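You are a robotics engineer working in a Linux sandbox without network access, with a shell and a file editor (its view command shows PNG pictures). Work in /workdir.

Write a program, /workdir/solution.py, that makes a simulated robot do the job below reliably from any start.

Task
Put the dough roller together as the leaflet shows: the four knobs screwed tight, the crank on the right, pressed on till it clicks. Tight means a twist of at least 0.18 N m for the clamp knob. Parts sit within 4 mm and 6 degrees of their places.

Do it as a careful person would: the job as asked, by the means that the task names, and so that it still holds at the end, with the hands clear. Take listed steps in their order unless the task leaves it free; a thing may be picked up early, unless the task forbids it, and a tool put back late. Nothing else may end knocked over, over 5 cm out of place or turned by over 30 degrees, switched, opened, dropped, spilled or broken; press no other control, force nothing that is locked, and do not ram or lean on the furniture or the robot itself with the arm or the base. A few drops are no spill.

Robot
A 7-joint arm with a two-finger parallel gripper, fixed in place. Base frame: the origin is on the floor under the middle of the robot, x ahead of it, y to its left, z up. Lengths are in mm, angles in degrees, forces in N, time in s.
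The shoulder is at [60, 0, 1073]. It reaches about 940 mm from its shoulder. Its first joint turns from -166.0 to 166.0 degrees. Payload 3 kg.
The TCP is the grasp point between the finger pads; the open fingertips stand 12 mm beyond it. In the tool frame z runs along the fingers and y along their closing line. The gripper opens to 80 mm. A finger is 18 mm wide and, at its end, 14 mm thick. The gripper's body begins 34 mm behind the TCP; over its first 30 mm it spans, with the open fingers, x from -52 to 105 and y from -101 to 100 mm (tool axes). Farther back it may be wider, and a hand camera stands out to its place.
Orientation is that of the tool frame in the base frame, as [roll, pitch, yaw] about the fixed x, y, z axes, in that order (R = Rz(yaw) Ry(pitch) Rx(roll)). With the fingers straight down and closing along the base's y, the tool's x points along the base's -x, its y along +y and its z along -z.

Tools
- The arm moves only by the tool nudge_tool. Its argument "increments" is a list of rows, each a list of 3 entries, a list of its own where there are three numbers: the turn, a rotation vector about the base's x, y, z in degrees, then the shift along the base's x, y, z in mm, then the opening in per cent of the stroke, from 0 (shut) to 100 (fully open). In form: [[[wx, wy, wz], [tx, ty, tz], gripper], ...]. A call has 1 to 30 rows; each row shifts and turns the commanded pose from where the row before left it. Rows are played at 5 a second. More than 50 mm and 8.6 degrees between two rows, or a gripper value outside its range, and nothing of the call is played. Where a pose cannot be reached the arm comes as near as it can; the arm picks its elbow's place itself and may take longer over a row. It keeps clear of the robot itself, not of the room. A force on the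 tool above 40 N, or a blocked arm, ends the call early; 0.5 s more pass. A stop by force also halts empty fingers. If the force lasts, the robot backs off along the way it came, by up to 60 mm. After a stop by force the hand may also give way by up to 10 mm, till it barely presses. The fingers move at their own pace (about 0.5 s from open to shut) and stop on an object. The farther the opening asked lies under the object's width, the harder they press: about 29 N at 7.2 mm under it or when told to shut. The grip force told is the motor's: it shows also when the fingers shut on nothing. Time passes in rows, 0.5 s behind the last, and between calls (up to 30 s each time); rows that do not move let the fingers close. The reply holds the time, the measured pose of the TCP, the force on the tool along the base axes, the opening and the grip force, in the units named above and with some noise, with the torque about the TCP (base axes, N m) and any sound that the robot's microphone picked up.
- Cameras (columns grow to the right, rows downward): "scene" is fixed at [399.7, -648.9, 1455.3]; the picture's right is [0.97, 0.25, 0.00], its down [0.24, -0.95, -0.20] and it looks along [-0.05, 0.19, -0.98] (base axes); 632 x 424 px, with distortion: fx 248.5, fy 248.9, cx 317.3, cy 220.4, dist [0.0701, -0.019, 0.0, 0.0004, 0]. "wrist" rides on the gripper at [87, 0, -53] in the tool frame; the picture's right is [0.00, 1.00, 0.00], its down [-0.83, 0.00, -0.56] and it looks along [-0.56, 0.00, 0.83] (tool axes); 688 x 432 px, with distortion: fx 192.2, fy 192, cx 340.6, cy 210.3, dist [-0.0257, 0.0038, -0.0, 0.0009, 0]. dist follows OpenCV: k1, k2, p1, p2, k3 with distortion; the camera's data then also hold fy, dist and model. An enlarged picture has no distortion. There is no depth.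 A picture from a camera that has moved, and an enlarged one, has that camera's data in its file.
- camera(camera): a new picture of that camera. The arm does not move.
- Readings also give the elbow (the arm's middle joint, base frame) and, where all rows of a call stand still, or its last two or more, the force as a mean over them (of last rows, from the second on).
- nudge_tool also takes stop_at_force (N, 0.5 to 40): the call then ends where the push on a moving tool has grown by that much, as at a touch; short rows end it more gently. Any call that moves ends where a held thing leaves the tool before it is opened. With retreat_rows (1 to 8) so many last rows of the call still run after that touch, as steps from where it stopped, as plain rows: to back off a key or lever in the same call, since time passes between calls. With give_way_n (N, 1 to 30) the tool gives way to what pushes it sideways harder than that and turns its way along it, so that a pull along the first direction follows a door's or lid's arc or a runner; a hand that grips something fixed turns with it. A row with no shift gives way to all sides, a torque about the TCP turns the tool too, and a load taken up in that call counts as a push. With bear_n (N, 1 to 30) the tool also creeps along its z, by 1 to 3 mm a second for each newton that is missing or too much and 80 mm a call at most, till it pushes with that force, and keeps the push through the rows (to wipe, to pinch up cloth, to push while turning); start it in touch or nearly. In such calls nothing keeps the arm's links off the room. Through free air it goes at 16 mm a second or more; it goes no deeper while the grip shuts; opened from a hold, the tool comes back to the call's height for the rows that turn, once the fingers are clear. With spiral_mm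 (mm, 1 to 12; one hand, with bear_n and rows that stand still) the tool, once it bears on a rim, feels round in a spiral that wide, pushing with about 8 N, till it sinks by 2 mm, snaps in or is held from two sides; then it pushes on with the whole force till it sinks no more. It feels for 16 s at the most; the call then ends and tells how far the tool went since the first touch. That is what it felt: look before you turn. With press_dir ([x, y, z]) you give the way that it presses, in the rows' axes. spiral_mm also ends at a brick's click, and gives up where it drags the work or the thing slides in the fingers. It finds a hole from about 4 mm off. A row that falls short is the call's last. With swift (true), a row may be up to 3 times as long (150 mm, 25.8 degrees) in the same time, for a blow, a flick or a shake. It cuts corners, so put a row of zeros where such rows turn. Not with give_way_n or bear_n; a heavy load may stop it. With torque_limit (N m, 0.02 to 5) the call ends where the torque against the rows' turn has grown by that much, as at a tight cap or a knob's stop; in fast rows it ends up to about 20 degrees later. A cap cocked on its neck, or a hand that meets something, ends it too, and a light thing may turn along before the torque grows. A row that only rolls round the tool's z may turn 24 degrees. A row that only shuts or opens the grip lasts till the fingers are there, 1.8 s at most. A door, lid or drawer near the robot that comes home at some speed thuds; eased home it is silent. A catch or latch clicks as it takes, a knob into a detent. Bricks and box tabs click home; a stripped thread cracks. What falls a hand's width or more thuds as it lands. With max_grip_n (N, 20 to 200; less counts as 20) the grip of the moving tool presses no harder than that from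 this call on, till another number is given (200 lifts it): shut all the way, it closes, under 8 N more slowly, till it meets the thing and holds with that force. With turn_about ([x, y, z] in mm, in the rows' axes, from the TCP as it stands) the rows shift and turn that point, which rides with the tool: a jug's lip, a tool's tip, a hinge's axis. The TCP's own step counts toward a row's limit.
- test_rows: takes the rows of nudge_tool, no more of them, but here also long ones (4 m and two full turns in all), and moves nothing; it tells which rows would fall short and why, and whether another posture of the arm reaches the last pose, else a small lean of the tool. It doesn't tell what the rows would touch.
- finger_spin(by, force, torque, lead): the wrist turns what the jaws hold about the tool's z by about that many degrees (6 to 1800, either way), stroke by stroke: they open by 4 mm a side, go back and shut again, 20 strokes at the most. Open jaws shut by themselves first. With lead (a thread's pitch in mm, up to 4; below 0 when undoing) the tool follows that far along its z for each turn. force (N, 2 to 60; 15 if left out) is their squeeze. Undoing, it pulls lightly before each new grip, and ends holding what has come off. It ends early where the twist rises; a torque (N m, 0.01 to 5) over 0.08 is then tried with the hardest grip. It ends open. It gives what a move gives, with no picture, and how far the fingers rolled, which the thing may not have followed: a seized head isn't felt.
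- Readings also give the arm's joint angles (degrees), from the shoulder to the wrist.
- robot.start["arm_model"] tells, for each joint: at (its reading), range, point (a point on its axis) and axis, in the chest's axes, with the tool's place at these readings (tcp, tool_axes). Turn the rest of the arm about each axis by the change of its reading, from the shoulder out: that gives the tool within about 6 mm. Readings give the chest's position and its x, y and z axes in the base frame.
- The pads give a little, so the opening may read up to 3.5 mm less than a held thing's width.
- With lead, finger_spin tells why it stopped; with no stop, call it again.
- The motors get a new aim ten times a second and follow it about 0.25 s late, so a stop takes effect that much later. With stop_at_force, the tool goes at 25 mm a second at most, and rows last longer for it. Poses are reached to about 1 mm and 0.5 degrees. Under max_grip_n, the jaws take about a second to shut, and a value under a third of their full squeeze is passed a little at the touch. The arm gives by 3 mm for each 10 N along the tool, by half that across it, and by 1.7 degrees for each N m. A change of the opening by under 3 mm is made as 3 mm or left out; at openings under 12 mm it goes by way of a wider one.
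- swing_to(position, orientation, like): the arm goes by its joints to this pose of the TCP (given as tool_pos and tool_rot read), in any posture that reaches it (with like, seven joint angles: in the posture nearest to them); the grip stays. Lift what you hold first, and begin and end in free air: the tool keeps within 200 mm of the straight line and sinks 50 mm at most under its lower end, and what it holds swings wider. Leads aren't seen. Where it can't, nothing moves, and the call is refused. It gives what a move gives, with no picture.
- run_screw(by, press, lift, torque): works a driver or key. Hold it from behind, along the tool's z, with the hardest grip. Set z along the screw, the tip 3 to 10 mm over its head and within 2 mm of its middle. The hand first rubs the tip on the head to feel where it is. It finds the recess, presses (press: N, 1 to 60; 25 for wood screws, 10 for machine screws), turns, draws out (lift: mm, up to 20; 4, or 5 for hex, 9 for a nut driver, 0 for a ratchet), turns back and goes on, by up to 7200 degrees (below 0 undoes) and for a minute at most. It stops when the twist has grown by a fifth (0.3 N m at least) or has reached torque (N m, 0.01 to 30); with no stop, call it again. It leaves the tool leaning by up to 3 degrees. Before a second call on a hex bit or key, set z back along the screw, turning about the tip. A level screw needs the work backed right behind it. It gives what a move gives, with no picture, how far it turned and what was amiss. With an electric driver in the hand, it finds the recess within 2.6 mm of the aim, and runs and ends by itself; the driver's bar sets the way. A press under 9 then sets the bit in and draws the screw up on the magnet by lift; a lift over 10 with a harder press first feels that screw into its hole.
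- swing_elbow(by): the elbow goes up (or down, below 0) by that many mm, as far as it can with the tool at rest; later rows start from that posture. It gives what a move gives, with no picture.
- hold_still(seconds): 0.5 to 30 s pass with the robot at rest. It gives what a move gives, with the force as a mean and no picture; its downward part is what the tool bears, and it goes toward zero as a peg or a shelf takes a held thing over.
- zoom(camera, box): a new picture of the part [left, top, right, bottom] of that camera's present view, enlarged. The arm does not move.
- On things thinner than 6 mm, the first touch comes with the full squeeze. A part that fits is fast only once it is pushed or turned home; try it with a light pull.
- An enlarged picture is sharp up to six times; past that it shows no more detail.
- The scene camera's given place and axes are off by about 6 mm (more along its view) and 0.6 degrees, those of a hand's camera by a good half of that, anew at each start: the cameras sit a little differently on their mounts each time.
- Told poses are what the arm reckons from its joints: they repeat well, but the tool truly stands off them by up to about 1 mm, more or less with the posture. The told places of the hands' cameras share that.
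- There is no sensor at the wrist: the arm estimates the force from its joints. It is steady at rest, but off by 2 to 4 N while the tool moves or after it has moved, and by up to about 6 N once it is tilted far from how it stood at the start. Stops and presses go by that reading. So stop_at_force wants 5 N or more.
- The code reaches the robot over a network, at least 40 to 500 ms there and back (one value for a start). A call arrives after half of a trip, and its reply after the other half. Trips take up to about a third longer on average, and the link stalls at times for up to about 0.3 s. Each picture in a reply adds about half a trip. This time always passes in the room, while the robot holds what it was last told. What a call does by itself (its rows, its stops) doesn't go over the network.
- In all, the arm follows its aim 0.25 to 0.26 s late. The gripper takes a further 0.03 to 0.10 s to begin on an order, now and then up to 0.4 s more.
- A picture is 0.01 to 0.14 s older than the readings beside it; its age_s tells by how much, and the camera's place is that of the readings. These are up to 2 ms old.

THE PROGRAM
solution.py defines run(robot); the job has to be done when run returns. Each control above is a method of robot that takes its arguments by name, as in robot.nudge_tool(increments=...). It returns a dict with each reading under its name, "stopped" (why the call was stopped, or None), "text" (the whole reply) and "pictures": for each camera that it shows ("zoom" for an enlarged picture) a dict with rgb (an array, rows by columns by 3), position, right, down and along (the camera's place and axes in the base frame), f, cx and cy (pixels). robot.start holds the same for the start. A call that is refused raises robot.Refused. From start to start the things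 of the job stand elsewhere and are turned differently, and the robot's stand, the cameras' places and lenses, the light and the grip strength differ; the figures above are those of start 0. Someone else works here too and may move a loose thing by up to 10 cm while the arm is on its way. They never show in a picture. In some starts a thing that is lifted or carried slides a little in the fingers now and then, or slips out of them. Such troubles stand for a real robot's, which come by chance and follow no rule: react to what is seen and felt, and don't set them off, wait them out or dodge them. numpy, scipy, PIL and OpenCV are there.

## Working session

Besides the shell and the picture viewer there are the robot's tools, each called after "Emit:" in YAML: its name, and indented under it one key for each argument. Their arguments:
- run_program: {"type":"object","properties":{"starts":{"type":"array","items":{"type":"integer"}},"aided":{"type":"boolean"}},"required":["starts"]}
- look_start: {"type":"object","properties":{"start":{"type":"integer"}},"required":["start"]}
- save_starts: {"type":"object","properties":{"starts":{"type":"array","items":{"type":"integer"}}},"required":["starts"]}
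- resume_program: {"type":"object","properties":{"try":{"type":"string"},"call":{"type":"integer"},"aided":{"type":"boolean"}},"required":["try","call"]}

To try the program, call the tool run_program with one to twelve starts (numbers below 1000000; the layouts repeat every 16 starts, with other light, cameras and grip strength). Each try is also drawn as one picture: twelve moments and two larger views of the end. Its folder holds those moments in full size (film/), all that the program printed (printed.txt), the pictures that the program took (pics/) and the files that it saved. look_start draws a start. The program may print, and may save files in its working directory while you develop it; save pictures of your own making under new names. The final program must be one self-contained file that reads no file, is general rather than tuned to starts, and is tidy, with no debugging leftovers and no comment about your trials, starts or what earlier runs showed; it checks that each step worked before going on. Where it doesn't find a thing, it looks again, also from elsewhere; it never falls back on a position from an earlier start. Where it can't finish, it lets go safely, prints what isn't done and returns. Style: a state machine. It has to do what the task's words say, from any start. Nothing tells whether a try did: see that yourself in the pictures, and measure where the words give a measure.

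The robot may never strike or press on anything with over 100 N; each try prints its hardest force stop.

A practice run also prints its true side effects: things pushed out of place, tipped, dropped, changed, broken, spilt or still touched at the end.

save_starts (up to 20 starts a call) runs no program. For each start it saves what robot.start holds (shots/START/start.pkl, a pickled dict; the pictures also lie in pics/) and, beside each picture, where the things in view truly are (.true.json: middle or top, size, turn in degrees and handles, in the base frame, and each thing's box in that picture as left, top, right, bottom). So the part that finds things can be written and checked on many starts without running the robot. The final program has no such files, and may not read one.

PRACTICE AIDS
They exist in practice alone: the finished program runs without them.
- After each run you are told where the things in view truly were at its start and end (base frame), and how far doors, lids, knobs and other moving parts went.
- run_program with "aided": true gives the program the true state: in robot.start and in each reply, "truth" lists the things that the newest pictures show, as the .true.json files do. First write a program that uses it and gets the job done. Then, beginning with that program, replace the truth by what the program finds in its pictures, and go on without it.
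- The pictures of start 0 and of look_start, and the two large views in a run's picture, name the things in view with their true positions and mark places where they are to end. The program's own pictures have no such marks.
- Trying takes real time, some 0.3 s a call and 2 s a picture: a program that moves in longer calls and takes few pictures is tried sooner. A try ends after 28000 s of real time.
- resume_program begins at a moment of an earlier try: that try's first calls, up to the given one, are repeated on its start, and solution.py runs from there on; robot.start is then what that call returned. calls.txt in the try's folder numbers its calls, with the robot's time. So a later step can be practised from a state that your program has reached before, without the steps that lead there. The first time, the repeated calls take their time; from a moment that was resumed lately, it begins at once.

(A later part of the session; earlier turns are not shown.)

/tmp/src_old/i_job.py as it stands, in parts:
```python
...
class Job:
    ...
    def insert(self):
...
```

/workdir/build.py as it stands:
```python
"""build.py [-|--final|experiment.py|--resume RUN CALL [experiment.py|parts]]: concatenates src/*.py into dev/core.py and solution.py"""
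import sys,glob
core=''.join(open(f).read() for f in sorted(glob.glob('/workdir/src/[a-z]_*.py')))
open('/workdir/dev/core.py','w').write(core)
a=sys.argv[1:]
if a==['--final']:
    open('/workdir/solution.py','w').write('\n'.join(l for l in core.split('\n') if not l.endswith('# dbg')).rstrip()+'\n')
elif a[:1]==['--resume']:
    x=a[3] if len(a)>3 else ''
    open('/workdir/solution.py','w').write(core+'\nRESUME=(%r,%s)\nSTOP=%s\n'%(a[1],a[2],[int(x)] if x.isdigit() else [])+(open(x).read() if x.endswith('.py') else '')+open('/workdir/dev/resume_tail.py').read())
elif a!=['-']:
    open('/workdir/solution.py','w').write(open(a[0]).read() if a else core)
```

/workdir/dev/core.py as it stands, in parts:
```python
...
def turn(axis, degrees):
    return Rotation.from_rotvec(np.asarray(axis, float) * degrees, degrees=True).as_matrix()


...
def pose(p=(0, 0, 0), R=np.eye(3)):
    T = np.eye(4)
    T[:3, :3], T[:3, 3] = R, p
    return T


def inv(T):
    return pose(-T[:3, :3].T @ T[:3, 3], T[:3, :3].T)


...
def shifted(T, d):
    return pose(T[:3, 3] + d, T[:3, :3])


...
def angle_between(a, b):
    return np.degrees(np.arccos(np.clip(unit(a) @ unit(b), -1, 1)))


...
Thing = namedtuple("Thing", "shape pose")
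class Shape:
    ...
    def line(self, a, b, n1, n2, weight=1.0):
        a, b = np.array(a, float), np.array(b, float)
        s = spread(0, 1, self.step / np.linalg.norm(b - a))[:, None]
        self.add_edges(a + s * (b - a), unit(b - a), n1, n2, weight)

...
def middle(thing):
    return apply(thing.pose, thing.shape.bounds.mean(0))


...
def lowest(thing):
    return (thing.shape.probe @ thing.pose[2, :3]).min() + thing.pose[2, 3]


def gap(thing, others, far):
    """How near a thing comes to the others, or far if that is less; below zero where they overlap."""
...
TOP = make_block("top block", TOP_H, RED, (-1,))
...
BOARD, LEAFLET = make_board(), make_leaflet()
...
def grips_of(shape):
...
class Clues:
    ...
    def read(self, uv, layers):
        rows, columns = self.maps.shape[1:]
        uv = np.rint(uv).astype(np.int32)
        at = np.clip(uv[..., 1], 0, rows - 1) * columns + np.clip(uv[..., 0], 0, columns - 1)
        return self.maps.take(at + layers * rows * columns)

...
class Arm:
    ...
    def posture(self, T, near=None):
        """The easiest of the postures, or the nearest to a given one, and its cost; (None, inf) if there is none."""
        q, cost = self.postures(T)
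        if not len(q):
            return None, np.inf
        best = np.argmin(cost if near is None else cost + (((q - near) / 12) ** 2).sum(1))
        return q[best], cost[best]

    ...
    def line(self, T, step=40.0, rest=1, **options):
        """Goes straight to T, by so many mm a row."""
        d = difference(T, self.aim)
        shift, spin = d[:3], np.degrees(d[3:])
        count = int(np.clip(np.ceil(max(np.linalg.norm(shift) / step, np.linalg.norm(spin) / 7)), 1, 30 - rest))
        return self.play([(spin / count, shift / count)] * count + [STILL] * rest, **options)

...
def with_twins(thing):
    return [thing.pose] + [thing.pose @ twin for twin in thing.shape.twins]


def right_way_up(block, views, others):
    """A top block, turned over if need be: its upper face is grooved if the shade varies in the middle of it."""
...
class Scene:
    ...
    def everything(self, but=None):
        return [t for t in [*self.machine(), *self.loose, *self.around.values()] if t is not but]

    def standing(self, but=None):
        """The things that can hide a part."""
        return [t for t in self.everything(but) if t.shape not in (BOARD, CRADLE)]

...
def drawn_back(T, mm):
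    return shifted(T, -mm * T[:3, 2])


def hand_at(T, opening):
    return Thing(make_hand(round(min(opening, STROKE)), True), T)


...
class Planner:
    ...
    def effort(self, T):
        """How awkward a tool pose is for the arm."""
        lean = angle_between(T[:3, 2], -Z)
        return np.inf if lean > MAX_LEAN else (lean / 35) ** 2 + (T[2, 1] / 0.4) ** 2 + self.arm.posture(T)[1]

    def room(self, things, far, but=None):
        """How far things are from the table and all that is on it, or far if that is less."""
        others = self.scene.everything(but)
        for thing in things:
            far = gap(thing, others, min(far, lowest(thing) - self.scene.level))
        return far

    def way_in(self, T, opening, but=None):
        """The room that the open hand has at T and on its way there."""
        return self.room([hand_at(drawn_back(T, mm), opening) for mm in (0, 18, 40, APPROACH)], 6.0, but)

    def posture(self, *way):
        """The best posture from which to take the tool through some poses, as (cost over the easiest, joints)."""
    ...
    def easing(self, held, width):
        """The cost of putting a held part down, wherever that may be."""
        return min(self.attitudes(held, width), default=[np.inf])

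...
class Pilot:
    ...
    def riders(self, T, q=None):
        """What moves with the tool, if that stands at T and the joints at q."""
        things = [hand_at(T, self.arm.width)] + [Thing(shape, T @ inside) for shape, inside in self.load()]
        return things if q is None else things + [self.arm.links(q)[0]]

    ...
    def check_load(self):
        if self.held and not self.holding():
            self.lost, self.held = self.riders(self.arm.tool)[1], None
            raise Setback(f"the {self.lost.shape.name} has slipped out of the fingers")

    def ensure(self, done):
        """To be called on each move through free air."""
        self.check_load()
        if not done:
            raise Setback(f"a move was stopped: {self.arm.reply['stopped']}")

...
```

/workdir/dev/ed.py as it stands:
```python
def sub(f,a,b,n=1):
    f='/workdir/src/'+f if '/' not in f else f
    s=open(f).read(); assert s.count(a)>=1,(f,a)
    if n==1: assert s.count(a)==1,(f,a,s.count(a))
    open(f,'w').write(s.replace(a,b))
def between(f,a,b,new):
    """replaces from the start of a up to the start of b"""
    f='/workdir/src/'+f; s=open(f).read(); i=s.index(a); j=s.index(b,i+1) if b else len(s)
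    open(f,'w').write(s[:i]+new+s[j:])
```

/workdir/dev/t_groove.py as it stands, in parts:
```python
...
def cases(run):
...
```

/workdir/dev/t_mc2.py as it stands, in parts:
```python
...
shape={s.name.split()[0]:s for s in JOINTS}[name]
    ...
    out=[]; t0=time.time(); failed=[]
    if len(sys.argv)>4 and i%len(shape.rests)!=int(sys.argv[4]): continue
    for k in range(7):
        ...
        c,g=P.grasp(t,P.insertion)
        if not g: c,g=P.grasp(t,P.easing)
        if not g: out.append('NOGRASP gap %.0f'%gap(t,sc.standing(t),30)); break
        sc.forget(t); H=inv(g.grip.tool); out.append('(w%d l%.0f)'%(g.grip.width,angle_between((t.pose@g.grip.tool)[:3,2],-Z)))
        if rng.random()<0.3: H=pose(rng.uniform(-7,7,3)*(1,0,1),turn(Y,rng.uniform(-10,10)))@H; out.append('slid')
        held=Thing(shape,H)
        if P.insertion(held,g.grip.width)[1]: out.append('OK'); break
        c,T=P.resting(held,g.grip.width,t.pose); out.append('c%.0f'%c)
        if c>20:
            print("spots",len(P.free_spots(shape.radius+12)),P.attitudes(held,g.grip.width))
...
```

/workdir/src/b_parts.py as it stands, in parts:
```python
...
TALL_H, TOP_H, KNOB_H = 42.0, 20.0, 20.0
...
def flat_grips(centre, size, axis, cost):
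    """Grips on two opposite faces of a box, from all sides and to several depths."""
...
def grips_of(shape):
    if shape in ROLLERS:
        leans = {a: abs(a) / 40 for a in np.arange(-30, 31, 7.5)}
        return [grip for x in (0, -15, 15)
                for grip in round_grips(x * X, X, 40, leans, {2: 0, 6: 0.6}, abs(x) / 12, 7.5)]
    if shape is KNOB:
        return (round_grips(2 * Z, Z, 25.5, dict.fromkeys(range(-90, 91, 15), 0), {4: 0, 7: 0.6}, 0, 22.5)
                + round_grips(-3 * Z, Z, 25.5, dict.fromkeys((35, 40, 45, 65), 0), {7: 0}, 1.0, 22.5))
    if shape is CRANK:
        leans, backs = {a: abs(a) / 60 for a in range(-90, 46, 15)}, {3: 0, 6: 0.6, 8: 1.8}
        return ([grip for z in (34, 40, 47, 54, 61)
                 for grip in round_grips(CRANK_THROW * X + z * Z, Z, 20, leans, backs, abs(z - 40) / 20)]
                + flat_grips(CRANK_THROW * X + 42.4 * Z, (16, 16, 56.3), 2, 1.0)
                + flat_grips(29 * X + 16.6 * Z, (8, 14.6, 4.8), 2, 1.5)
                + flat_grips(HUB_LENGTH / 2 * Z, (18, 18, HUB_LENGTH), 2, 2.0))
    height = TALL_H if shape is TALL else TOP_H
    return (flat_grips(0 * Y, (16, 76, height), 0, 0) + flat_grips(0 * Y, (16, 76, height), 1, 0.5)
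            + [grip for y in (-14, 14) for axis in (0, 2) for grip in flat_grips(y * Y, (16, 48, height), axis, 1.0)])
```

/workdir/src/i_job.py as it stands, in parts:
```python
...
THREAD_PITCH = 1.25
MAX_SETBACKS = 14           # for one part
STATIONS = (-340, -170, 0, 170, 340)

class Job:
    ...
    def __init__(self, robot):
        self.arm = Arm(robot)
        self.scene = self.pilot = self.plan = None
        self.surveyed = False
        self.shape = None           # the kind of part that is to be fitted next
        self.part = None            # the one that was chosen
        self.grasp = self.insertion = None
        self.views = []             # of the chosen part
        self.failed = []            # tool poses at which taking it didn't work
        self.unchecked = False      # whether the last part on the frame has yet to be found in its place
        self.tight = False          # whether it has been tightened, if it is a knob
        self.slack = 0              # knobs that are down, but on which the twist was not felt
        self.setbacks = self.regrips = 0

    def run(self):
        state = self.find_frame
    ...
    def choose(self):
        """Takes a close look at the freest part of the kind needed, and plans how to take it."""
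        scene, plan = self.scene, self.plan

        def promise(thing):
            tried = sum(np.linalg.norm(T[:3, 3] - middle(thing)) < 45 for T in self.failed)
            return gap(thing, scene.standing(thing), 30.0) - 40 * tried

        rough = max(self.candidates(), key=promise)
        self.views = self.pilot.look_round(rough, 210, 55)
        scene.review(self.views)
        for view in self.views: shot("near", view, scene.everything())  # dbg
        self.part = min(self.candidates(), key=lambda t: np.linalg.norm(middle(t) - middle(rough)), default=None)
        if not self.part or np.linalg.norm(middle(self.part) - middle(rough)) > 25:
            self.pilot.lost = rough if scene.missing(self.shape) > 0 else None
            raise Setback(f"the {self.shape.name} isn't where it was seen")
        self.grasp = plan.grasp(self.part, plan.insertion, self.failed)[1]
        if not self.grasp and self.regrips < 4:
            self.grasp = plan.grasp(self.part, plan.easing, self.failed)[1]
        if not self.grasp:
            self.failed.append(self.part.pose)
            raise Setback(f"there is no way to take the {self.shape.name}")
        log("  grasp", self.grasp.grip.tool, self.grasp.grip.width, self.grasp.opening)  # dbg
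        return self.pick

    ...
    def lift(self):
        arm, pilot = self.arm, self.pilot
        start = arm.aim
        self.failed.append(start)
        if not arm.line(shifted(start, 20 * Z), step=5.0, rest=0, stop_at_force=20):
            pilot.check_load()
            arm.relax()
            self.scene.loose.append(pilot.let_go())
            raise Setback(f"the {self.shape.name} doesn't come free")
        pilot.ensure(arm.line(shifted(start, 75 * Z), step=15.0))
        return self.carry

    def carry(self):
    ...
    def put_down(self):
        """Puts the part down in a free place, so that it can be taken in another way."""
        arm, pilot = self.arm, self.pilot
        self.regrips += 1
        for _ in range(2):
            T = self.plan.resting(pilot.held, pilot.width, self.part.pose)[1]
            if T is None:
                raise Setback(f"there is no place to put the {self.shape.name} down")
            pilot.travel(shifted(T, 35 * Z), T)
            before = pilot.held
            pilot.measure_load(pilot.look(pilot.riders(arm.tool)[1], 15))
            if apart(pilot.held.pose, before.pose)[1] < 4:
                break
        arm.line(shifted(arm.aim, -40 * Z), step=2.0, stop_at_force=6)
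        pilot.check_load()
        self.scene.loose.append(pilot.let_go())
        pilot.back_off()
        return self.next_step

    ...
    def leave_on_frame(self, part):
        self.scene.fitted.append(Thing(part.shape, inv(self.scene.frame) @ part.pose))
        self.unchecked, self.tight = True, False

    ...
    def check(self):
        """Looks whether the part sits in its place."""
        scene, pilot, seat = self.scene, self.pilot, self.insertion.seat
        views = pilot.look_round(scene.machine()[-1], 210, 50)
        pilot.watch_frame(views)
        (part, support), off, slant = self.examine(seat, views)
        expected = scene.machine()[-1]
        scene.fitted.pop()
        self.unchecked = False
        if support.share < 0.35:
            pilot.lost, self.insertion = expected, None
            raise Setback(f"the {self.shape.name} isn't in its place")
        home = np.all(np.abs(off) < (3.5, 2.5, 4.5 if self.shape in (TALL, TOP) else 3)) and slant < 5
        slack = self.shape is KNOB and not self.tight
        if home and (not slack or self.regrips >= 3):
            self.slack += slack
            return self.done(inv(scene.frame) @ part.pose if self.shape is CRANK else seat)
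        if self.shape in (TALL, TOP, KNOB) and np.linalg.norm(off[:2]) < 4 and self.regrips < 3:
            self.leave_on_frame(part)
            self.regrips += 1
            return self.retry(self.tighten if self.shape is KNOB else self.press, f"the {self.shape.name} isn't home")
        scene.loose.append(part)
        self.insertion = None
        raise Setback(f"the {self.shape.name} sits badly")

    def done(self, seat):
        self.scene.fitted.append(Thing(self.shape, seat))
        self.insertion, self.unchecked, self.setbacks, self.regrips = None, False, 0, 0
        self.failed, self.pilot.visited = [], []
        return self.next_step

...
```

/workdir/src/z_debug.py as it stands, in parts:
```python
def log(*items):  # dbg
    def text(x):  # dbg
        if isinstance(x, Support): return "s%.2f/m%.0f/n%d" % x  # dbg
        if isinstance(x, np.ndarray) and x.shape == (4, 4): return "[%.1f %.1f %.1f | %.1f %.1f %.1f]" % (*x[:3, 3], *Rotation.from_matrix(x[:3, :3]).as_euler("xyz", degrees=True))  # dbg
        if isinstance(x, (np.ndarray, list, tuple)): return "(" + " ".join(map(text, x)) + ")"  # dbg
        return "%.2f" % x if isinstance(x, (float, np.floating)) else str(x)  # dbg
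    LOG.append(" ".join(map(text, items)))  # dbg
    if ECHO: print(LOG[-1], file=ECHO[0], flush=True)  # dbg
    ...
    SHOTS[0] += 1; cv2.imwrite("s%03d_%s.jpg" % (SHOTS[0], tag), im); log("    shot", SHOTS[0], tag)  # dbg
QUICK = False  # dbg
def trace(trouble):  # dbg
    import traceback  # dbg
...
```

```bash
cd /workdir/dev; pkill -f t_mc.py; cat > /tmp/e.py <<'EOF'
import sys; sys.path.insert(0,'/workdir/dev')
from ed import *
sub('i_job.py','''        self.setbacks = self.regrips = 0

''','''        self.setbacks = self.regrips = self.reworks = 0

''')
sub('i_job.py','''MAX_SETBACKS = 14           # for one part
''','''MAX_SETBACKS, MAX_REGRIPS, MAX_REWORKS = 16, 10, 3      # for one part
''')
sub('i_job.py','self.regrips < 4:','self.regrips < MAX_REGRIPS:')
sub('i_job.py','self.regrips >= 3):','self.reworks >= MAX_REWORKS):')
sub('i_job.py','''and self.regrips < 3:
            self.leave_on_frame(part)
            self.regrips += 1
''','''and self.reworks < MAX_REWORKS:
            self.leave_on_frame(part)
            self.reworks += 1
''')
sub('i_job.py','''        self.insertion, self.unchecked, self.setbacks, self.regrips = None, False, 0, 0
''','''        self.insertion, self.unchecked = None, False
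        self.setbacks = self.regrips = self.reworks = 0
''')
sub('i_job.py','''        arm.line(shifted(arm.aim, -40 * Z), step=2.0, stop_at_force=6)
''','''        spare = self.plan.room([hand_at(T, pilot.width + 8)], 6.0) - 1
        arm.line(shifted(T, -spare * Z), step=2.0, stop_at_force=6)
''')
EOF
python3 /tmp/e.py; cd ..; python3 build.py -; cd dev; (timeout 560 python3 t_mc.py crank 18 2 > /tmp/k.txt 2>&1 &) ; timeout 200 python3 t_mc.py drive 8 1;  timeout 200 python3 t_mc.py knob 24 3; sleep 60; cat /tmp/k.txt
```

```text
0 drive 27 1s +z (w40 l23) OK
1 drive 38 8s +z (w40 l15) slid OK
2 drive 33 1s +z (w40 l0) OK
3 drive 28 5s +z (w40 l7) OK
4 drive 35 1s +z (w40 l0) OK
5 drive 30 1s +z (w40 l0) OK
6 drive 32 1s +z (w40 l0) OK
7 drive 21 3s +z (w40 l15) OK
0 knob 36 0s +z (w25 l0) slid OK
1 knob 29 5s -z (w25 l25) c11 +x (w25 l45) OK
2 knob 31 1s -x (w25 l30) OK
3 knob 39 0s +z (w25 l0) OK
4 knob 29 4s -z (w25 l25) slid c14 d6 +x (w25 l30) OK
5 knob 33 1s -x (w25 l30) OK
6 knob 26 0s +z (w25 l0) OK
7 knob 39 10s -z (w25 l25) c18 +x (w25 l0) c5 +x (w25 l45) slid OK
8 knob 36 0s -x NOGRASP gap 13
9 knob 28 0s +z (w25 l0) OK
10 knob 39 6s -z (w25 l25) slid c17 -y (w25 l0) slid c5 -y (w25 l45) OK
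11 knob 38 1s -x (w25 l45) slid OK
12 knob 33 0s +z (w25 l0) OK
13 knob 37 5s -z (w25 l25) slid c14 +y (w25 l45) OK
14 knob 28 1s -x (w25 l30) OK
15 knob 32 0s +z (w25 l0) OK
16 knob 35 4s -z (w25 l25) slid c10 -x (w25 l45) slid OK
17 knob 27 1s -x (w25 l45) OK
18 knob 33 0s +z (w25 l0) OK
19 knob 37 4s -z (w25 l25) c12 -x (w25 l45) OK
20 knob 33 1s -x (w25 l45) OK
21 knob 33 1s +z (w25 l0) OK
22 knob 38 5s -z (w25 l25) c11 -x (w25 l45) OK
23 knob 29 1s -x (w25 l45) OK
0 crank 27 10s +z (w20 l30) slid c8 d1 +y (w20 l1) slid OK
1 crank 21 1s -y (w20 l0) OK
2 crank 37 0s +y (w20 l0) OK
3 crank 36 5s +z (w20 l30) OK
4 crank 35 1s -y (w20 l0) OK
5 crank 28 1s +y (w20 l15) OK
6 crank 26 4s +z (w20 l30) OK
7 crank 30 2s -y (w20 l0) OK
8 crank 34 0s +y NOGRASP gap 30
9 crank 38 4s +z (w20 l30) slid c6 +y (w20 l13) OK
10 crank 36 2s -y (w20 l0) slid OK
11 crank 35 4s +y (w56 l15) slid OK
12 crank 37 4s +z (w20 l45) OK
13 crank 31 1s -y (w20 l0) OK
14 crank 30 2s +y (w20 l0) slid c1 +y (w20 l1) OK
15 crank 36 5s +z (w20 l30) slid OK
16 crank 27 1s -y (w20 l0) OK
17 crank 30 1s +y (w20 l0) OK
```

```bash
cd /workdir/dev; python3 - <<'EOF'
s=open('t_mc.py').read()
s=s.replace("i%len(shape.rests)!=int(sys.argv[4])","i!=int(sys.argv[4])")
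s=s.replace("        if not g: out.append('NOGRASP","""        if not g:
            b=sc.around[BOARD]; print('in board',(inv(b.pose)@t.pose).round(2),'floor',lowest(t)-sc.level,'gap',[(o.shape.name,round(gap(t,[o],100))) for o in sc.everything(t)], 'reach',np.linalg.norm((middle(t)-arm.shoulder)[:2]))
            rows=[]
            for grip in grips_of(shape):
                T=t.pose@grip.tool
                if T[2,2]<-0.4 and lowest(hand_at(T,grip.width+7))>lowest(t)+1.5: rows.append((P.way_in(T,grip.width+7,t),gap(hand_at(T,grip.width+7),[t],6),P.effort(T),grip.width,angle_between(T[:3,2],-Z),P.posture(drawn_back(T,65),T)[0],P.easing(Thing(shape,inv(grip.tool)),grip.width)[0]))
            print(len(rows)); print(np.array(sorted(rows,reverse=True)[:12]).round(1))
        if not g: out.append('NOGRASP""")
open('t_mc2.py','w').write(s)
EOF
timeout 200 python3 t_mc2.py knob 9 3 8; timeout 300 python3 t_mc2.py crank 9 2 8
```

```text
in board [[  0.   -0.9   0.4 159.5]
 [  0.    0.4   0.9  38.1]
 [ -1.    0.    0.   13.5]
 [  0.    0.    0.    1. ]] floor 0.0 gap [('frame', 100), ('drive roller', 100), ('tall block', 100), ('tall block', 100), ('plain roller', 100), ('top block', 100), ('top block', 100), ('knob', 100), ('knob', 100), ('knob', 100), ('crank', 13), ('leaflet', 100), ('cradle', 100), ('board', 41)] reach 680.1175665304604
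21
[[-0.5  3.3  0.2 25.5 15.   0.   5.1]
 [-0.5  3.3  0.2 25.5 15.   0.   5.1]
 [-0.5  3.3  0.2 25.5 15.   0.   5.1]
 [-0.5  3.3  0.2 25.5 15.   0.   5.1]
 [-0.6  3.3  0.  25.5  0.   0.   5. ]
 [-0.6  3.3  0.  25.5  0.   0.   5. ]
 [-0.6  3.3  inf 25.5 45.   inf  2.5]
 [-0.7  3.3  0.  25.5  0.   0.   5. ]
 [-0.7  3.3  0.  25.5  0.   0.   5. ]
 [-1.3  3.3  0.8 25.5 30.   0.   5.4]
 [-1.9  3.3  inf 25.5 30.   inf  5.4]
 [-1.9  3.3  inf 25.5 30.   inf  2.4]]
8 knob 36 1s -x NOGRASP gap 13
in board [[ -0.7  -0.    0.7  67.5]
 [  0.7  -0.    0.7 142.8]
 [  0.    1.    0.   12.8]
 [  0.    0.    0.    1. ]] floor 0.0 gap [('frame', 100), ('drive roller', 100), ('tall block', 100), ('tall block', 100), ('plain roller', 100), ('top block', 100), ('top block', 100), ('knob', 100), ('knob', 100), ('knob', 100), ('knob', 100), ('leaflet', 100), ('cradle', 100), ('board', 10)] reach 872.7082741147476
222
[[ 6.   3.6  inf  4.8 15.   inf  0.1]
 [ 6.   3.6  inf  4.8 15.   inf  0.1]
 [ 6.   3.6  inf  4.8 15.   inf  0.1]
 [ 6.   3.6  inf  4.8 15.   inf  0.1]
 [ 6.   3.6  inf  4.8  0.   inf  0. ]
 [ 6.   3.6  inf  4.8  0.   inf  0. ]
 [ 6.   3.6  inf  4.8  0.   inf  0. ]
 [ 6.   3.6  inf  4.8  0.   inf  0. ]
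 [ 6.   3.5  inf 20.   0.   inf  0. ]
 [ 6.   3.5  inf 20.   0.   inf  0. ]
 [ 6.   3.5  inf 20.   0.   inf  0. ]
 [ 6.   3.5  inf 20.   0.   inf  0. ]]
8 crank 34 1s +y NOGRASP gap 30
```

```bash
cd /workdir/dev; cat > /tmp/e.py <<'EOF'
import sys; sys.path.insert(0,'/workdir/dev')
from ed import *
sub('b_parts.py','''dict.fromkeys((35, 40, 45, 65), 0), {7: 0}, 1.0, 22.5))
''','''dict.fromkeys((35, 40, 45, 65), 0), {7: 0}, 1.0, 22.5)
                + flat_grips(0 * Z, (14, 14, KNOB_H), 2, 1.5))
''')
EOF
python3 /tmp/e.py; cd ..; python3 build.py -; cd dev; timeout 200 python3 t_mc2.py knob 9 3 8; cat t_groove.py; cat x6.py; cat xlib.py; cat ../src/c_vision.py ../src/d_search.py
```

```text
8 knob 36 2s -x (w20 l0) c5 -x (w25 l45) OK
from rl import *
def profile(view,T):
    y=np.arange(-19,19.1,1.0)
    W=apply(T,np.array([[(x,yy,10) for yy in y] for x in (-3,0,3)]))
    return sample(log_colour(view.rgb),view.project(W)[0])[...,2].mean(0),view.shows(W.reshape(-1,3)).mean(),angle_between(view.eye-T[:3,3],T[:3,2])
def cases(run):
    S=states(run); Zs=zooms(run) if not run.startswith('047') else None
    if Zs is None:
        calls=[int(l.split()[0]) for l in open(f'/workdir/runs/{run}/calls.txt') if l.split()[-1]=='zoom' and int(l.split()[0])>268]
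        files=sorted(glob.glob(f'/workdir/runs/{run}/pics/*_zoom.json'),key=lambda f:int(os.path.basename(f).split('_')[0]))[1:]
        assert len(calls)==len(files); Zs={c-268+231:f for c,f in zip(calls,files)}
    for a,b in zip(S,S[1:]):
        if a[1]!='choose': continue
        arm,sc,p,j=rebuild(b[2]); V=[view_of(arm,Zs[c]) for c in Zs if a[0]<c<=b[0]]
        for t in sc.loose:
            if t.shape is TOP and abs(t.pose[2,2])>0.9 and edge_support(*t,V,sc.standing(t),0.7).views==2: yield a[0],t,V,sc
if __name__=='__main__':
  for run in sys.argv[1:]:
    for c,t,V,sc in cases(run):
        T=t.pose if t.pose[2,2]>0 else t.pose@TOP.twins[0]; out=[]
        for v in V:
            pr,seen,ang=profile(v,T); g=np.abs(np.diff(pr)); g2=np.abs(np.diff(pr,2))
            out.append('%2.0f° in %.2f out %.2f | d2 %.2f %.2f'%(ang,g[10:28].sum(),g[:10].sum()+g[28:].sum(),g2[10:27].sum(),g2[:9].sum()+g2[28:].sum()))
        m=[appraise(TOP,[U],V,stiffness_of((5,5,4,6,6,8)),sc.standing(t)).support.merit for U in (T,T@TOP.twins[0])]
        print(run[-2:],c,'merit up-down %4.0f'%(m[0]-m[1]),' || '.join(out))
def experiment(job):
    arm, scene = job.arm, job.scene
    arm.aim, arm.opening = arm.tool, arm.width
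    seat = min(JOINTS[TOP].seats, key=lambda p: np.linalg.norm(apply(scene.frame, p)[:2] - (630, 57)))
    scene.fitted.append(Thing(TOP, pose(seat)))
    scene.loose = [t for t in scene.loose if t.shape is not TOP]
    plain = job.next_step
    def next_step():
        return plain() if scene.free_seats(TOP) else None
    job.next_step = job.find_frame = next_step
    job.run()
import sys,pickle,time
sys.path.insert(0,'/workdir/dev')
from core import *
np.set_printoptions(precision=2,suppress=True,linewidth=160)
def truth(reply,name):
    t=reply['truth']
    if isinstance(t,dict): t=t.get('things',t)
    return [x for x in t if x['name']==name]
def show(T): return '%s %s'%(T[:3,3],Rotation.from_matrix(T[:3,:3]).as_euler('xyz',degrees=True))
def overlay(view,items,name=None,scale=1):
    im=cv2.resize(view.rgb[...,::-1].copy(),None,fx=scale,fy=scale,interpolation=cv2.INTER_CUBIC)
    for shape,T in items:
        e=Edges(view,shape,T,[(s,U) for s,U in items if U is not T])
        for uv in e.uv:
            cv2.circle(im,tuple(np.round(((uv+0.5)*scale-0.5)*16).astype(int)),12,(0,255,0),-1,cv2.LINE_AA,4)
    if name: cv2.imwrite(name,im)
    return im
def view_pose(target,yaw,tilt,dist,off=-0.2):
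    R=pointing_down(yaw,tilt)
    d=unit([off,0,1.])
    return pose(np.array(target)-R@d*dist-R@np.array([87,0,-53.]),R)
def go(arm,T,tag=''):
    q,c=arm.posture(T)
    t=arm.reply['t']; w=time.time()
    arm.swing(T,q)
    d=difference(T,arm.tool)
    print('swing',tag,'dt %.1f real %.1f'%(arm.reply['t']-t,time.time()-w),'err',d[:3],np.degrees(d[3:]),'q',arm.joints,'want',q)
def say(arm,tag):
    r=arm.reply
    print(tag,'t',r['t'],'p',arm.tool[:3,3],'F',r['contact_force'],'M',r['wrist_torque'],'w',r['gripper_width'],r['grip_force'],'stopped',r['stopped'])
    extra=[l for l in r['text'].split('\n') if not any(l.startswith(k) for k in ('t:','tool_pos','tool_rot','contact_force','wrist_torque','gripper_width','grip_force','joint angles','elbow','chest','truth'))]
    extra=[l for l in extra if not l.startswith(('joints allow','mean force'))]
    if extra: print('   ',' | '.join(extra)[:300])
def frame_points(F):
    return apply(F,[(x,y,z) for x in(-110,110) for y in(-70,70) for z in (0,20)]+[(x,y,144) for x in(-88,88) for y in(-27,27)])
def calib(arm,F):
    az=arm.azimuth(F[:3,3]); views=[]
    for yaw,tilt,dist in ((0,0,290),(85,10,260),(-85,10,260),(0,-25,260)):
        go(arm,view_pose(F[:3,3]+50*Z,az+yaw,tilt,dist))
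        views.append(arm.look(frame_points(F)))
    F,arm.correction=calibrate(views,F,np.eye(4))
    print('frame',show(F),'corr',show(arm.correction))
    for v in views:
        U=fit(FRAME,F,[v],stiffness_of((5,5,.01,.01,.01,2)),reaches=(2,1,1)); print('  single',difference(U,F)[:3],np.degrees(difference(U,F)[5]),edge_support(FRAME,F,[v]))
    return F,views


# --------------------------------------------------------------------------
# Pictures, and fitting shapes to the edges in them
# --------------------------------------------------------------------------

def camera_pose(picture):
    axes = np.c_[picture["right"], picture["down"], picture["along"]]
    return pose(picture["position"], Rotation.from_matrix(axes).as_matrix())


def sample(image, uv):
    uv = np.asarray(uv, np.float32)
    return cv2.remap(image, uv[..., 0], uv[..., 1], cv2.INTER_LINEAR, borderMode=cv2.BORDER_REPLICATE)


def log_colour(rgb):
    """Red over green, green over blue and brightness, as logarithms: shadows change only the last."""
    L = np.log(cv2.GaussianBlur(rgb.astype(np.float32), (0, 0), 1.0) + 6)
    return np.dstack([L[..., 0] - L[..., 1], L[..., 1] - L[..., 2], L.mean(2)])


class View:
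    """A picture without distortion. cover lists (shape, pose) of what rides with the camera."""

    def __init__(self, picture, correction=np.eye(4), tool=None, cover=()):
        self.rgb, self.tool, self.cover = picture["rgb"], tool, list(cover)
        self.told = camera_pose(picture)
        self.cam = self.told @ correction
        self.f, self.centre = picture["f"], np.array([picture["cx"], picture["cy"]])
        lab = cv2.cvtColor(self.rgb.astype(np.float32) / 255, cv2.COLOR_RGB2Lab)
        self.lab = cv2.GaussianBlur(lab * np.float32([1, 1.6, 1.6]), (0, 0), 0.8)

    @property
    def eye(self):
        return self.cam[:3, 3]

    def project(self, P):
        q = apply(inv(self.cam), P)
        depth = np.maximum(q[..., 2], 1.0)
        return self.centre + self.f * q[..., :2] / depth[..., None], depth

    def rays(self, uv):
        uv = np.atleast_2d(uv)
        return np.c_[(uv - self.centre) / self.f, np.ones(len(uv))] @ self.cam[:3, :3].T

    def on_plane(self, uv, height):
        rays = self.rays(uv)
        return self.eye + rays * ((height - self.eye[2]) / np.minimum(rays[:, 2], -1e-3))[:, None]

    def shows(self, P, others=(), border=4):
        """Which points lie in the picture and behind none of the other things."""
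        uv = self.project(P)[0]
        seen = ((uv > border) & (uv < np.array(self.rgb.shape[1::-1]) - border - 1)).all(1)
        for shape, T in [*self.cover, *others]:
            back = inv(T)
            seen[seen] = ~shape.hides(apply(back, self.eye), apply(back, P[seen]), 0.6)
        return seen


class Edges:
    """The edge points of a posed shape that a view shows."""

    def __init__(self, view, shape, T, others=()):
        eye = apply(inv(T), view.eye)
        E = shape.outline(eye)
        E = E[~shape.hides(eye, E[:, :3], -0.5)]
        self.all_weight = E[:, 6].sum()
        E = E[view.shows(apply(T, E[:, :3]), others)]
        self.view, self.P, self.weight = view, apply(T, E[:, :3]), E[:, 6]
        self.uv, self.depth = view.project(self.P)
        t = view.project(self.P + 0.1 * E[:, 3:6] @ T[:3, :3].T)[0] - self.uv
        length = np.linalg.norm(t, axis=1) + 1e-9
        self.weight = self.weight * np.clip(length * self.depth / (0.07 * view.f), 0.1, 1)
        self.tangent = t / length[:, None]
        self.normal = self.tangent[:, ::-1] * (-1, 1)
        self.mm = self.depth / view.f       # the size of a pixel

    def search(self, reach):
        """The way to the best edge within reach (mm), across each point, and its strength (0 to 1)."""
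        if not len(self.P):
            return np.zeros(0), np.zeros(0)
        span = max(2.5, reach / self.mm.mean())
        s = np.arange(-np.ceil(span) - 1, np.ceil(span) + 1.1, 0.5)
        line = self.uv[:, None] + s[:, None] * self.normal[:, None]
        profile = sum(sample(self.view.lab, line + k * self.tangent[:, None]) for k in (-1.5, 0, 1.5)) / 3
        step, s = np.linalg.norm(profile[:, 4:] - profile[:, :-4], axis=2), s[3:-3]
        a, b, c = step[:, :-2], step[:, 1:-1], step[:, 2:]
        merit = ((b >= c) & (b > a)) * np.sqrt(b) * np.exp(-0.7 * (s / span) ** 2)
        rows, best = np.arange(len(merit)), merit.argmax(1)
        a, b, c = a[rows, best], b[rows, best], c[rows, best]
        found = merit[rows, best] > 0
        offset = s[best] + 0.25 * (a - c) / np.minimum(a - 2 * b + c, -1e-6)
        return np.where(found, offset, 0) * self.mm, found * np.clip((b - 1.5) / 5, 0, 1)

    def directions(self):
        """For each point the direction in space whose component moves it across its edge."""
        q = apply(inv(self.view.cam), self.P)
        return np.c_[self.normal, -(self.normal * q[:, :2]).sum(1) / self.depth] @ self.view.cam[:3, :3].T


def robust_step(J, r, weight, scale, stiffness, offset):
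    d = np.zeros(J.shape[1])
    for _ in range(5):
        w = weight / (1 + ((r - J @ d) / scale) ** 2) ** 2
        d = np.linalg.solve(J.T @ (J * w[:, None]) + stiffness, J.T @ (w * r) - stiffness @ offset)
    return d


def stiffness_of(sigmas, axes=np.eye(3), pivot=np.zeros(3)):
    """From how far a pose may be off along the given axes: three sigmas in mm (at the pivot), three in degrees."""
    k = np.diag(1 / np.r_[sigmas[:3], np.radians(sigmas[3:])] ** 2)
    J = np.kron(np.eye(2), axes.T)
    J[:3, 3:] = axes.T @ np.cross(np.eye(3), pivot).T
    return J.T @ k @ J


def moved(T, d):
    return pose(T[:3, 3] + d[:3], Rotation.from_rotvec(d[3:6]).as_matrix() @ T[:3, :3])


def difference(T, start):
    return np.r_[T[:3, 3] - start[:3, 3], np.radians(rotvec(T[:3, :3] @ start[:3, :3].T))]


def fit(shape, start, views, stiffness, others=(), reaches=(4, 3, 2, 1.2, 0.8, 0.8)):
    """Moves a shape from start until its edges lie on those in the views."""
    T = start
    if len(shape.phases) > 1:
        spin = np.r_[0, 0, 0, 0.1 * T[:3, 2]]
        stiffness = np.linalg.inv(np.linalg.inv(stiffness) + np.outer(spin, spin))
    for reach in reaches:
        J, r, w = [], [], []
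        for view in views:
            e = Edges(view, shape, T, others)
            offset, strength = e.search(reach)
            m = e.directions()
            J.append(np.c_[m, np.cross(e.P - T[:3, 3], m)])
            r.append(offset)
            w.append(strength * e.weight / (0.6 + 2 * e.mm ** 2))
        if not sum(map(len, r)):
            break
        T = moved(T, robust_step(np.vstack(J), np.concatenate(r), np.concatenate(w), 0.4 * reach + 0.1,
                                 stiffness, difference(T, start)))
    return T


Support = namedtuple("Support", "share merit views")


def edge_support(shape, T, views, others=(), least=0.4):
    """How well the views that show enough of a shape bear out its edges, and how many views these are."""
    hit, seen, count = 0.0, 1e-6, 0
    for view in views:
        e = Edges(view, shape, T, others)
        if e.weight.sum() > least * e.all_weight:
            offset, strength = e.search(1.0)
            hit += (e.weight * strength * np.exp(-0.5 * (offset / (0.3 + 0.7 * e.mm)) ** 2)).sum()
            seen, count = seen + e.weight.sum(), count + 1
    return Support(hit / seen, (hit - 0.45 * seen) * shape.step, count)


def calibrate(views, T, correction):
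    """Finds how the hand's camera sits on its mount, from views of the frame; also the frame's pose."""
    start, stiffness = T, np.zeros((12, 12))
    stiffness[:6, :6] = stiffness_of((20, 20, 20, 0.002, 0.002, 10))
    stiffness[6:, 6:] = stiffness_of((5, 5, 5, 0.5, 0.5, 0.5))
    for reach in (7, 6, 5, 4, 3, 2, 1.5, 1, 1, 1):
        J, r, w = [], [], []
        for view in views:
            view.cam = view.told @ correction
            e = Edges(view, FRAME, T)
            offset, strength = e.search(reach)
            m, axes = e.directions(), view.cam[:3, :3]
            J.append(np.c_[m, np.cross(e.P - T[:3, 3], m), -m @ axes, -np.cross(e.P - view.eye, m) @ axes])
            r.append(offset)
            w.append(strength * e.weight)
        d = robust_step(np.vstack(J), np.concatenate(r), np.concatenate(w), 0.4 * reach + 0.1, stiffness,
                        np.r_[difference(T, start), difference(correction, np.eye(4))])
        T, correction = moved(T, d), correction @ moved(np.eye(4), d[6:])
    for view in views:
        view.cam = view.told @ correction
    return T, correction


# --------------------------------------------------------------------------
# Searching a picture for a shape by its colours and edges
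# --------------------------------------------------------------------------

EDGE_BINS = 8


def material_maps(rgb, table):
    """How much each pixel looks like each material, judged against the table's colour."""
    picture = log_colour(rgb)
    if table is None:
        table = np.median(picture[::4, ::4], axis=(0, 1))
    a, b, light = (picture - np.float32(table)).transpose(2, 0, 1)
    grey, red = -a - b, (a - b - 0.3) / 0.15
    steel = np.minimum((grey - 0.12) / 0.08, (light + 0.8) / 0.3)
    maps = {RED: red, PINK: red + 1, NOT_RED: -red,
            STEEL: steel, MIRROR: np.clip(steel, -0.2, 1), BRASS: (b - 0.1) / 0.1,
            CREAM: np.minimum.reduce([(grey - 0.08) / 0.05, (0.34 - grey) / 0.08, (light + 0.15) / 0.25]),
            BLACK: np.maximum(np.minimum((grey - 0.13) / 0.07, (-0.25 - light) / 0.2),
                              np.minimum((-1.1 - light) / 0.25, -red)),
            WOOD: np.minimum((-grey - 0.13) / 0.07, -red)}
    return [maps[k] for k in range(EDGE)]


def edge_maps(lab, slack):
    """For each direction, whether an edge runs across it within so many pixels."""
    gx, gy = (cv2.Sobel(lab, cv2.CV_32F, *d, scale=0.25) for d in ((1, 0), (0, 1)))
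    xx, xy, yy = (cv2.blur((u * v).sum(2), (3, 3)) for u, v in ((gx, gx), (gx, gy), (gy, gy)))
    disc = cv2.getStructuringElement(cv2.MORPH_ELLIPSE, (2 * round(slack) + 1,) * 2)
    maps = []
    for angle in np.arange(EDGE_BINS) * np.pi / EDGE_BINS:
        c, s = np.float32([np.cos(angle), np.sin(angle)])
        step = np.sqrt(np.maximum(c * c * xx + 2 * c * s * xy + s * s * yy, 0))
        strength = np.clip((step - 2) / 4, 0, 1) * (step * step > 0.85 * (xx + yy))
        maps.append(2 * cv2.GaussianBlur(cv2.dilate(strength, disc), (0, 0), slack / 2) - 0.9)
    return maps


class Clues:
    """What the pixels of a view speak for: maps from -1 to 1, with 0 where nothing is known."""

    def __init__(self, view, level, table=None, known=()):
        self.view = view
        ground = view.on_plane(np.array(view.rgb.shape[1::-1]) / 2, level)
        slack = np.clip(1.8 * view.f / view.project(ground)[1][0], 1.5, 8)
        self.maps = np.clip(material_maps(view.rgb, table) + edge_maps(view.lab, slack), -1, 1)
        self.maps[:, [0, -1]] = self.maps[:, :, [0, -1]] = 0
        self.erase([*view.cover, *known])

    def erase(self, things, grow=2.0):
        rows, columns = self.maps.shape[1:]
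        uv = np.mgrid[1:columns + 2:3, 1:rows + 2:3].T
        far = self.view.eye + 3000 * self.view.rays(uv.reshape(-1, 2))
        hidden = np.zeros(len(far), bool)
        for shape, T in things:
            hidden |= shape.hides(apply(inv(T), self.view.eye), apply(inv(T), far), grow)
        self.maps[:, hidden.reshape(uv.shape[:2]).repeat(3, 0).repeat(3, 1)[:rows, :columns]] = 0

    def blobs(self, colour, height, least):
        """The pixels in and just around each patch of a colour that covers so many square mm at that height."""
        mask = (cv2.blur(self.maps[colour], (3, 3)) > 0.15).astype(np.uint8)
        count, labels, stats, middles = cv2.connectedComponentsWithStats(
            cv2.morphologyEx(mask, cv2.MORPH_CLOSE, np.ones((5, 5), np.uint8)))
        size = self.view.project(self.view.on_plane(middles, height))[1] / self.view.f
        return [np.argwhere(cv2.dilate(np.uint8(labels == k), np.ones((1 + 2 * int(4 / size[k]),) * 2)))[:, ::-1]
                for k in range(1, count)
                if stats[k, cv2.CC_STAT_AREA] > max(20, least / size[k] ** 2) and 80 < size[k] * self.view.f < 2000]

    def paint(self, shape, T):
        """The skin that tells a shape's colour: pixels, materials and areas. Pale sides mirror the table."""
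        eye, S = apply(inv(T), self.view.eye), shape.skin
        look = eye - S[:, :3]
        weight = S[:, 7] * (look * S[:, 3:6]).sum(1) / np.linalg.norm(look, axis=1)
        pale = np.isin(S[:, 6], (CREAM, STEEL, MIRROR))
        weight[pale] *= np.clip(2.5 * S[pale, 3:6] @ T[2, :3] - 0.8, 0, 1)
        keep = np.flatnonzero((weight > 0) & (S[:, 6] >= 0))
        keep = keep[~shape.hides(eye, S[keep, :3], -0.5)]
        uv, depth = self.view.project(apply(T, S[keep, :3]))
        return uv, S[keep, 6].astype(int), weight[keep] * (self.view.f / depth) ** 2

    def draw(self, shape, T):
        """The same for its edges, each as a band."""
        e = Edges(self.view, shape, T)
        bins = np.rint(heading(e.normal.T) * EDGE_BINS / 180).astype(int) % EDGE_BINS
        return e.uv, EDGE + bins, 3.0 * shape.step * e.weight / e.mm ** 2

    def read(self, uv, layers):
        rows, columns = self.maps.shape[1:]
        uv = np.rint(uv).astype(np.int32)
        at = np.clip(uv[..., 1], 0, rows - 1) * columns + np.clip(uv[..., 0], 0, columns - 1)
        return self.maps.take(at + layers * rows * columns)

    def likeness(self, shape, T):
        """How well the colours bear out a pose: the mean over the skin in view, and the share that is in view."""
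        uv, colours, area = self.paint(shape, T)
        value = self.read(uv, colours)
        seen = area @ (value != 0) + 1e-6
        return area @ value / seen, seen / (area.sum() + 1e-3)

    def slide(self, shape, T, pixels):
        """Moves a pose on its level till its main colour centres on the best of the pixels: score, pose, pixel."""
        def carried(T, start, end):
            a, b = self.view.on_plane([start, end], T[2, 3] + shape.lift)
            return shifted(T, b - a)

        T = carried(T, self.view.project(T[:3, 3] + shape.lift * Z)[0], pixels.mean(0))
        uv, layers, area = map(np.concatenate, zip(self.paint(shape, T), self.draw(shape, T)))
        main = area * (layers == shape.colour)
        if not main.sum():
            return -np.inf, T, pixels[0]
        anchor = main @ uv / main.sum()
        scores = self.read(np.float32(uv - anchor) + np.float32(pixels[:, None]), layers) @ area
        best = pixels[scores.argmax()]
        return scores.max(), carried(T, anchor, best), best

    def match(self, shape, blob, levels):
        """The likely poses of a shape in a blob, up to two for each way in which it can lie; the best first."""
        step = max(2, int(np.sqrt(len(blob) / 150)))
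        pixels = blob[(blob % step == 0).all(1)]
        if not len(pixels):
            return []
        near = np.mgrid[-3:4, -3:4].reshape(2, -1).T * step / 3
        spot = self.view.on_plane(pixels.mean(0), np.mean(levels))[0]
        rise = (levels[1] - levels[0]) / 3 if len(levels) > 1 else 0
        rough = []
        for R, height, yaws in shape.rests:
            tried = sorted((self.slide(shape, pose((*spot[:2], level + height), turn(Z, yaw) @ R), pixels)
                            for yaw in yaws for level in levels), key=lambda t: -t[0])
            other = [t for t in tried if np.linalg.norm(rotvec(t[1][:3, :3] @ tried[0][1][:3, :3].T)) > 70]
            rough += [(*t, len(yaws)) for t in tried[:1] + other[:1 if max(yaws) > 180 else 0]]
        enough = max(1e-6, 0.45 * max(t[0] for t in rough))
        found = [max((self.slide(shape, pose(T[:3, 3] + dz * Z, turn(Z, yaw) @ T[:3, :3]), pixel + near)
                      for yaw in (0, -3, 3, -6, 6)[:count] for dz in {-rise, 0, rise}), key=lambda t: t[0])
                 for score, T, pixel, count in rough if score > enough]
        return [t[:2] for t in sorted(found, key=lambda t: -t[0])]
```

```bash
cd /workdir; grep -B6 "SETBACK.*slipped" runs/0[234]*/log.txt | grep -E "STATE|SETBACK|route" | cut -c1-170 | tail -60; grep -h "Setback" runs/04[45]*/printed.txt | sort | uniq -c
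```

```text
runs/021_start16/log.txt-  route up 0.00 down 0.00 to [217.8 -696.3 829.6 | 179.8 2.1 149.1]
runs/021_start16/log.txt-STATE lift 1373.80 cpu 106 wall 2240
runs/021_start16/log.txt:SETBACK the crank has slipped out of the fingers
runs/021_start16/log.txt-STATE carry 1406.40 cpu 111 wall 2272
runs/021_start16/log.txt-  route up 111.63 down 130.00 to [618.1 -493.2 804.7 | -164.6 -0.4 146.0]
runs/021_start16/log.txt:SETBACK the crank has slipped out of the fingers
runs/021_start16/log.txt-STATE carry 1442.20 cpu 118 wall 2306
runs/021_start16/log.txt-  route up 111.36 down 130.00 to [619.9 -493.5 806.0 | 179.4 -14.6 -123.4]
runs/021_start16/log.txt:SETBACK the crank has slipped out of the fingers
runs/026_start19/log.txt-STATE lift 158.60 cpu 47 wall 282
runs/026_start19/log.txt:SETBACK the tall block has slipped out of the fingers
runs/032_start24/log.txt-STATE lift 1379.70 cpu 96 wall 1971
runs/032_start24/log.txt:SETBACK the crank has slipped out of the fingers
runs/032_start30/log.txt-STATE lift 149.10 cpu 48 wall 263
runs/032_start30/log.txt:SETBACK the tall block has slipped out of the fingers
runs/039_start33/log.txt-  route up 93.09 down 0.00 to [234.8 403.2 962.0 | 180.0 -0.2 71.3]
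runs/039_start33/log.txt:SETBACK the tall block has slipped out of the fingers
runs/039_start39/log.txt-  route up 85.15 down 0.00 to [574.1 -361.1 962.0 | -179.9 -0.1 141.2]
runs/039_start39/log.txt:SETBACK the tall block has slipped out of the fingers
runs/039_start39/log.txt-STATE put_down 1397.30 cpu 79 wall 2106
runs/039_start39/log.txt-  route up 94.12 down 130.86 to [408.3 -653.4 801.6 | 180.0 30.0 115.8]
runs/039_start39/log.txt:SETBACK the crank has slipped out of the fingers
runs/039_start39/log.txt-  route up 127.26 down 25.00 to [580.1 -265.7 942.2 | -164.9 0.1 -128.8]
runs/039_start39/log.txt:SETBACK the crank has slipped out of the fingers
runs/046_start53/log.txt-STATE lift 241.00 cpu 54 wall 307
runs/046_start53/log.txt:SETBACK the tall block has slipped out of the fingers
      1 Setback: the crank has slipped out of the fingers
      2 Setback: the fingers didn't close on the top block
      1 Setback: the fingers met something at the knob
      1 Setback: the frame can't be measured
      1 Setback: the knob didn't catch the thread
      1 Setback: the knob has moved
      1 Setback: the tall block has moved
      3 Setback: the tall block has slipped out of the fingers
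      1 Setback: the top block has moved
      1 Setback: the top block has slipped out of the fingers
      5 Setback: the top block isn't home
      4 Setback: the top block sits badly
      9 Setback: there is no way to take the top block
```

```bash
cd /workdir/dev; cat > t_g2.py <<'EOF'
from t_groove import *
for run in sys.argv[1:]:
    out=[]
    for c,t,V,sc in cases(run):
        r=[right_way_up(Thing(TOP,U),V,sc.standing(t)).pose[2,2] for U in with_twins(t)]
        out.append(''.join('U' if x>0 else 'D' for x in r))
    print(run,out)
EOF
python3 t_g2.py 047_start53 046_start53 046_start49 046_start50 046_start54; cat sum.sh; cat lg.sh
```

```text
047_start53 ['DD', 'DD', 'DD', 'DD', 'DD', 'DD', 'DD', 'DD', 'DD', 'DD', 'DD', 'DD', 'DD', 'DD', 'DD', 'DD']
046_start53 ['UU', 'UU', 'UU', 'UU']
046_start49 ['UU', 'UU', 'UU']
046_start50 ['UU', 'UU', 'UU']
046_start54 ['UU', 'UU', 'UU', 'UU', 'UU']
#!/bin/bash
# sum.sh runprefix: setbacks, stops and bugs of a batch
for d in /workdir/runs/$1_*; do echo "== $(basename $d) $(grep -c 'feel (' $d/log.txt) feels, $(grep -c 'STATE put_down' $d/log.txt) put_down, $(grep -c 'STATE search' $d/log.txt) search"; grep "SETBACK\|BUG\|FOREARM\|HEARD\|refused" $d/log.txt | grep -v "heard: snap" | cut -c1-130; grep -B6 "  STOP" $d/log.txt | grep "STATE" | sed 's/^/  stop in /'; done
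#!/bin/bash
# lg.sh run pattern before after
grep -v "    shot\|  route\|    call\|strayed" /workdir/runs/$1/log.txt | grep -m${5:-1} -B$3 -A$4 -- "$2" | cut -c1-190
```

```bash
cd /workdir; cat > /tmp/e.py <<'EOF'
import sys; sys.path.insert(0,'/workdir/dev')
from ed import *
sub('i_job.py','''        pilot.ensure(arm.line(shifted(start, 75 * Z), step=15.0))
''','''        pilot.ensure(arm.line(shifted(start, 75 * Z), step=15.0))
        stress(self)  # dbg
''')
sub('z_debug.py','''QUICK = False  # dbg
''','''QUICK = True  # dbg
STRESS = {"tall block": 1, "top block": 2, "knob": 3, "crank": 1}  # dbg
DROPPED = set()  # dbg
def stress(job):  # dbg
    arm, name = job.arm, job.shape.name; key = (name, len(job.scene.fitted))  # dbg
    if key in DROPPED or sum(k[0] == name for k in DROPPED) >= STRESS.get(name, 0): return  # dbg
    DROPPED.add(key); rng = np.random.default_rng()  # dbg
    arm.line(shifted(arm.aim, rng.uniform(10, 60) * Z) @ pose(R=turn(X, rng.uniform(-25, 25)) @ turn(Y, rng.uniform(-20, 20))))  # dbg
    log("  DROP", job.pilot.riders(arm.tool)[1].pose)  # dbg
    arm.grip(job.pilot.width + 14); arm.grip(0); job.pilot.check_load()  # dbg
''')
EOF
python3 /tmp/e.py; python3 build.py; python3 -c "import solution"
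```

```text
(no output)
```

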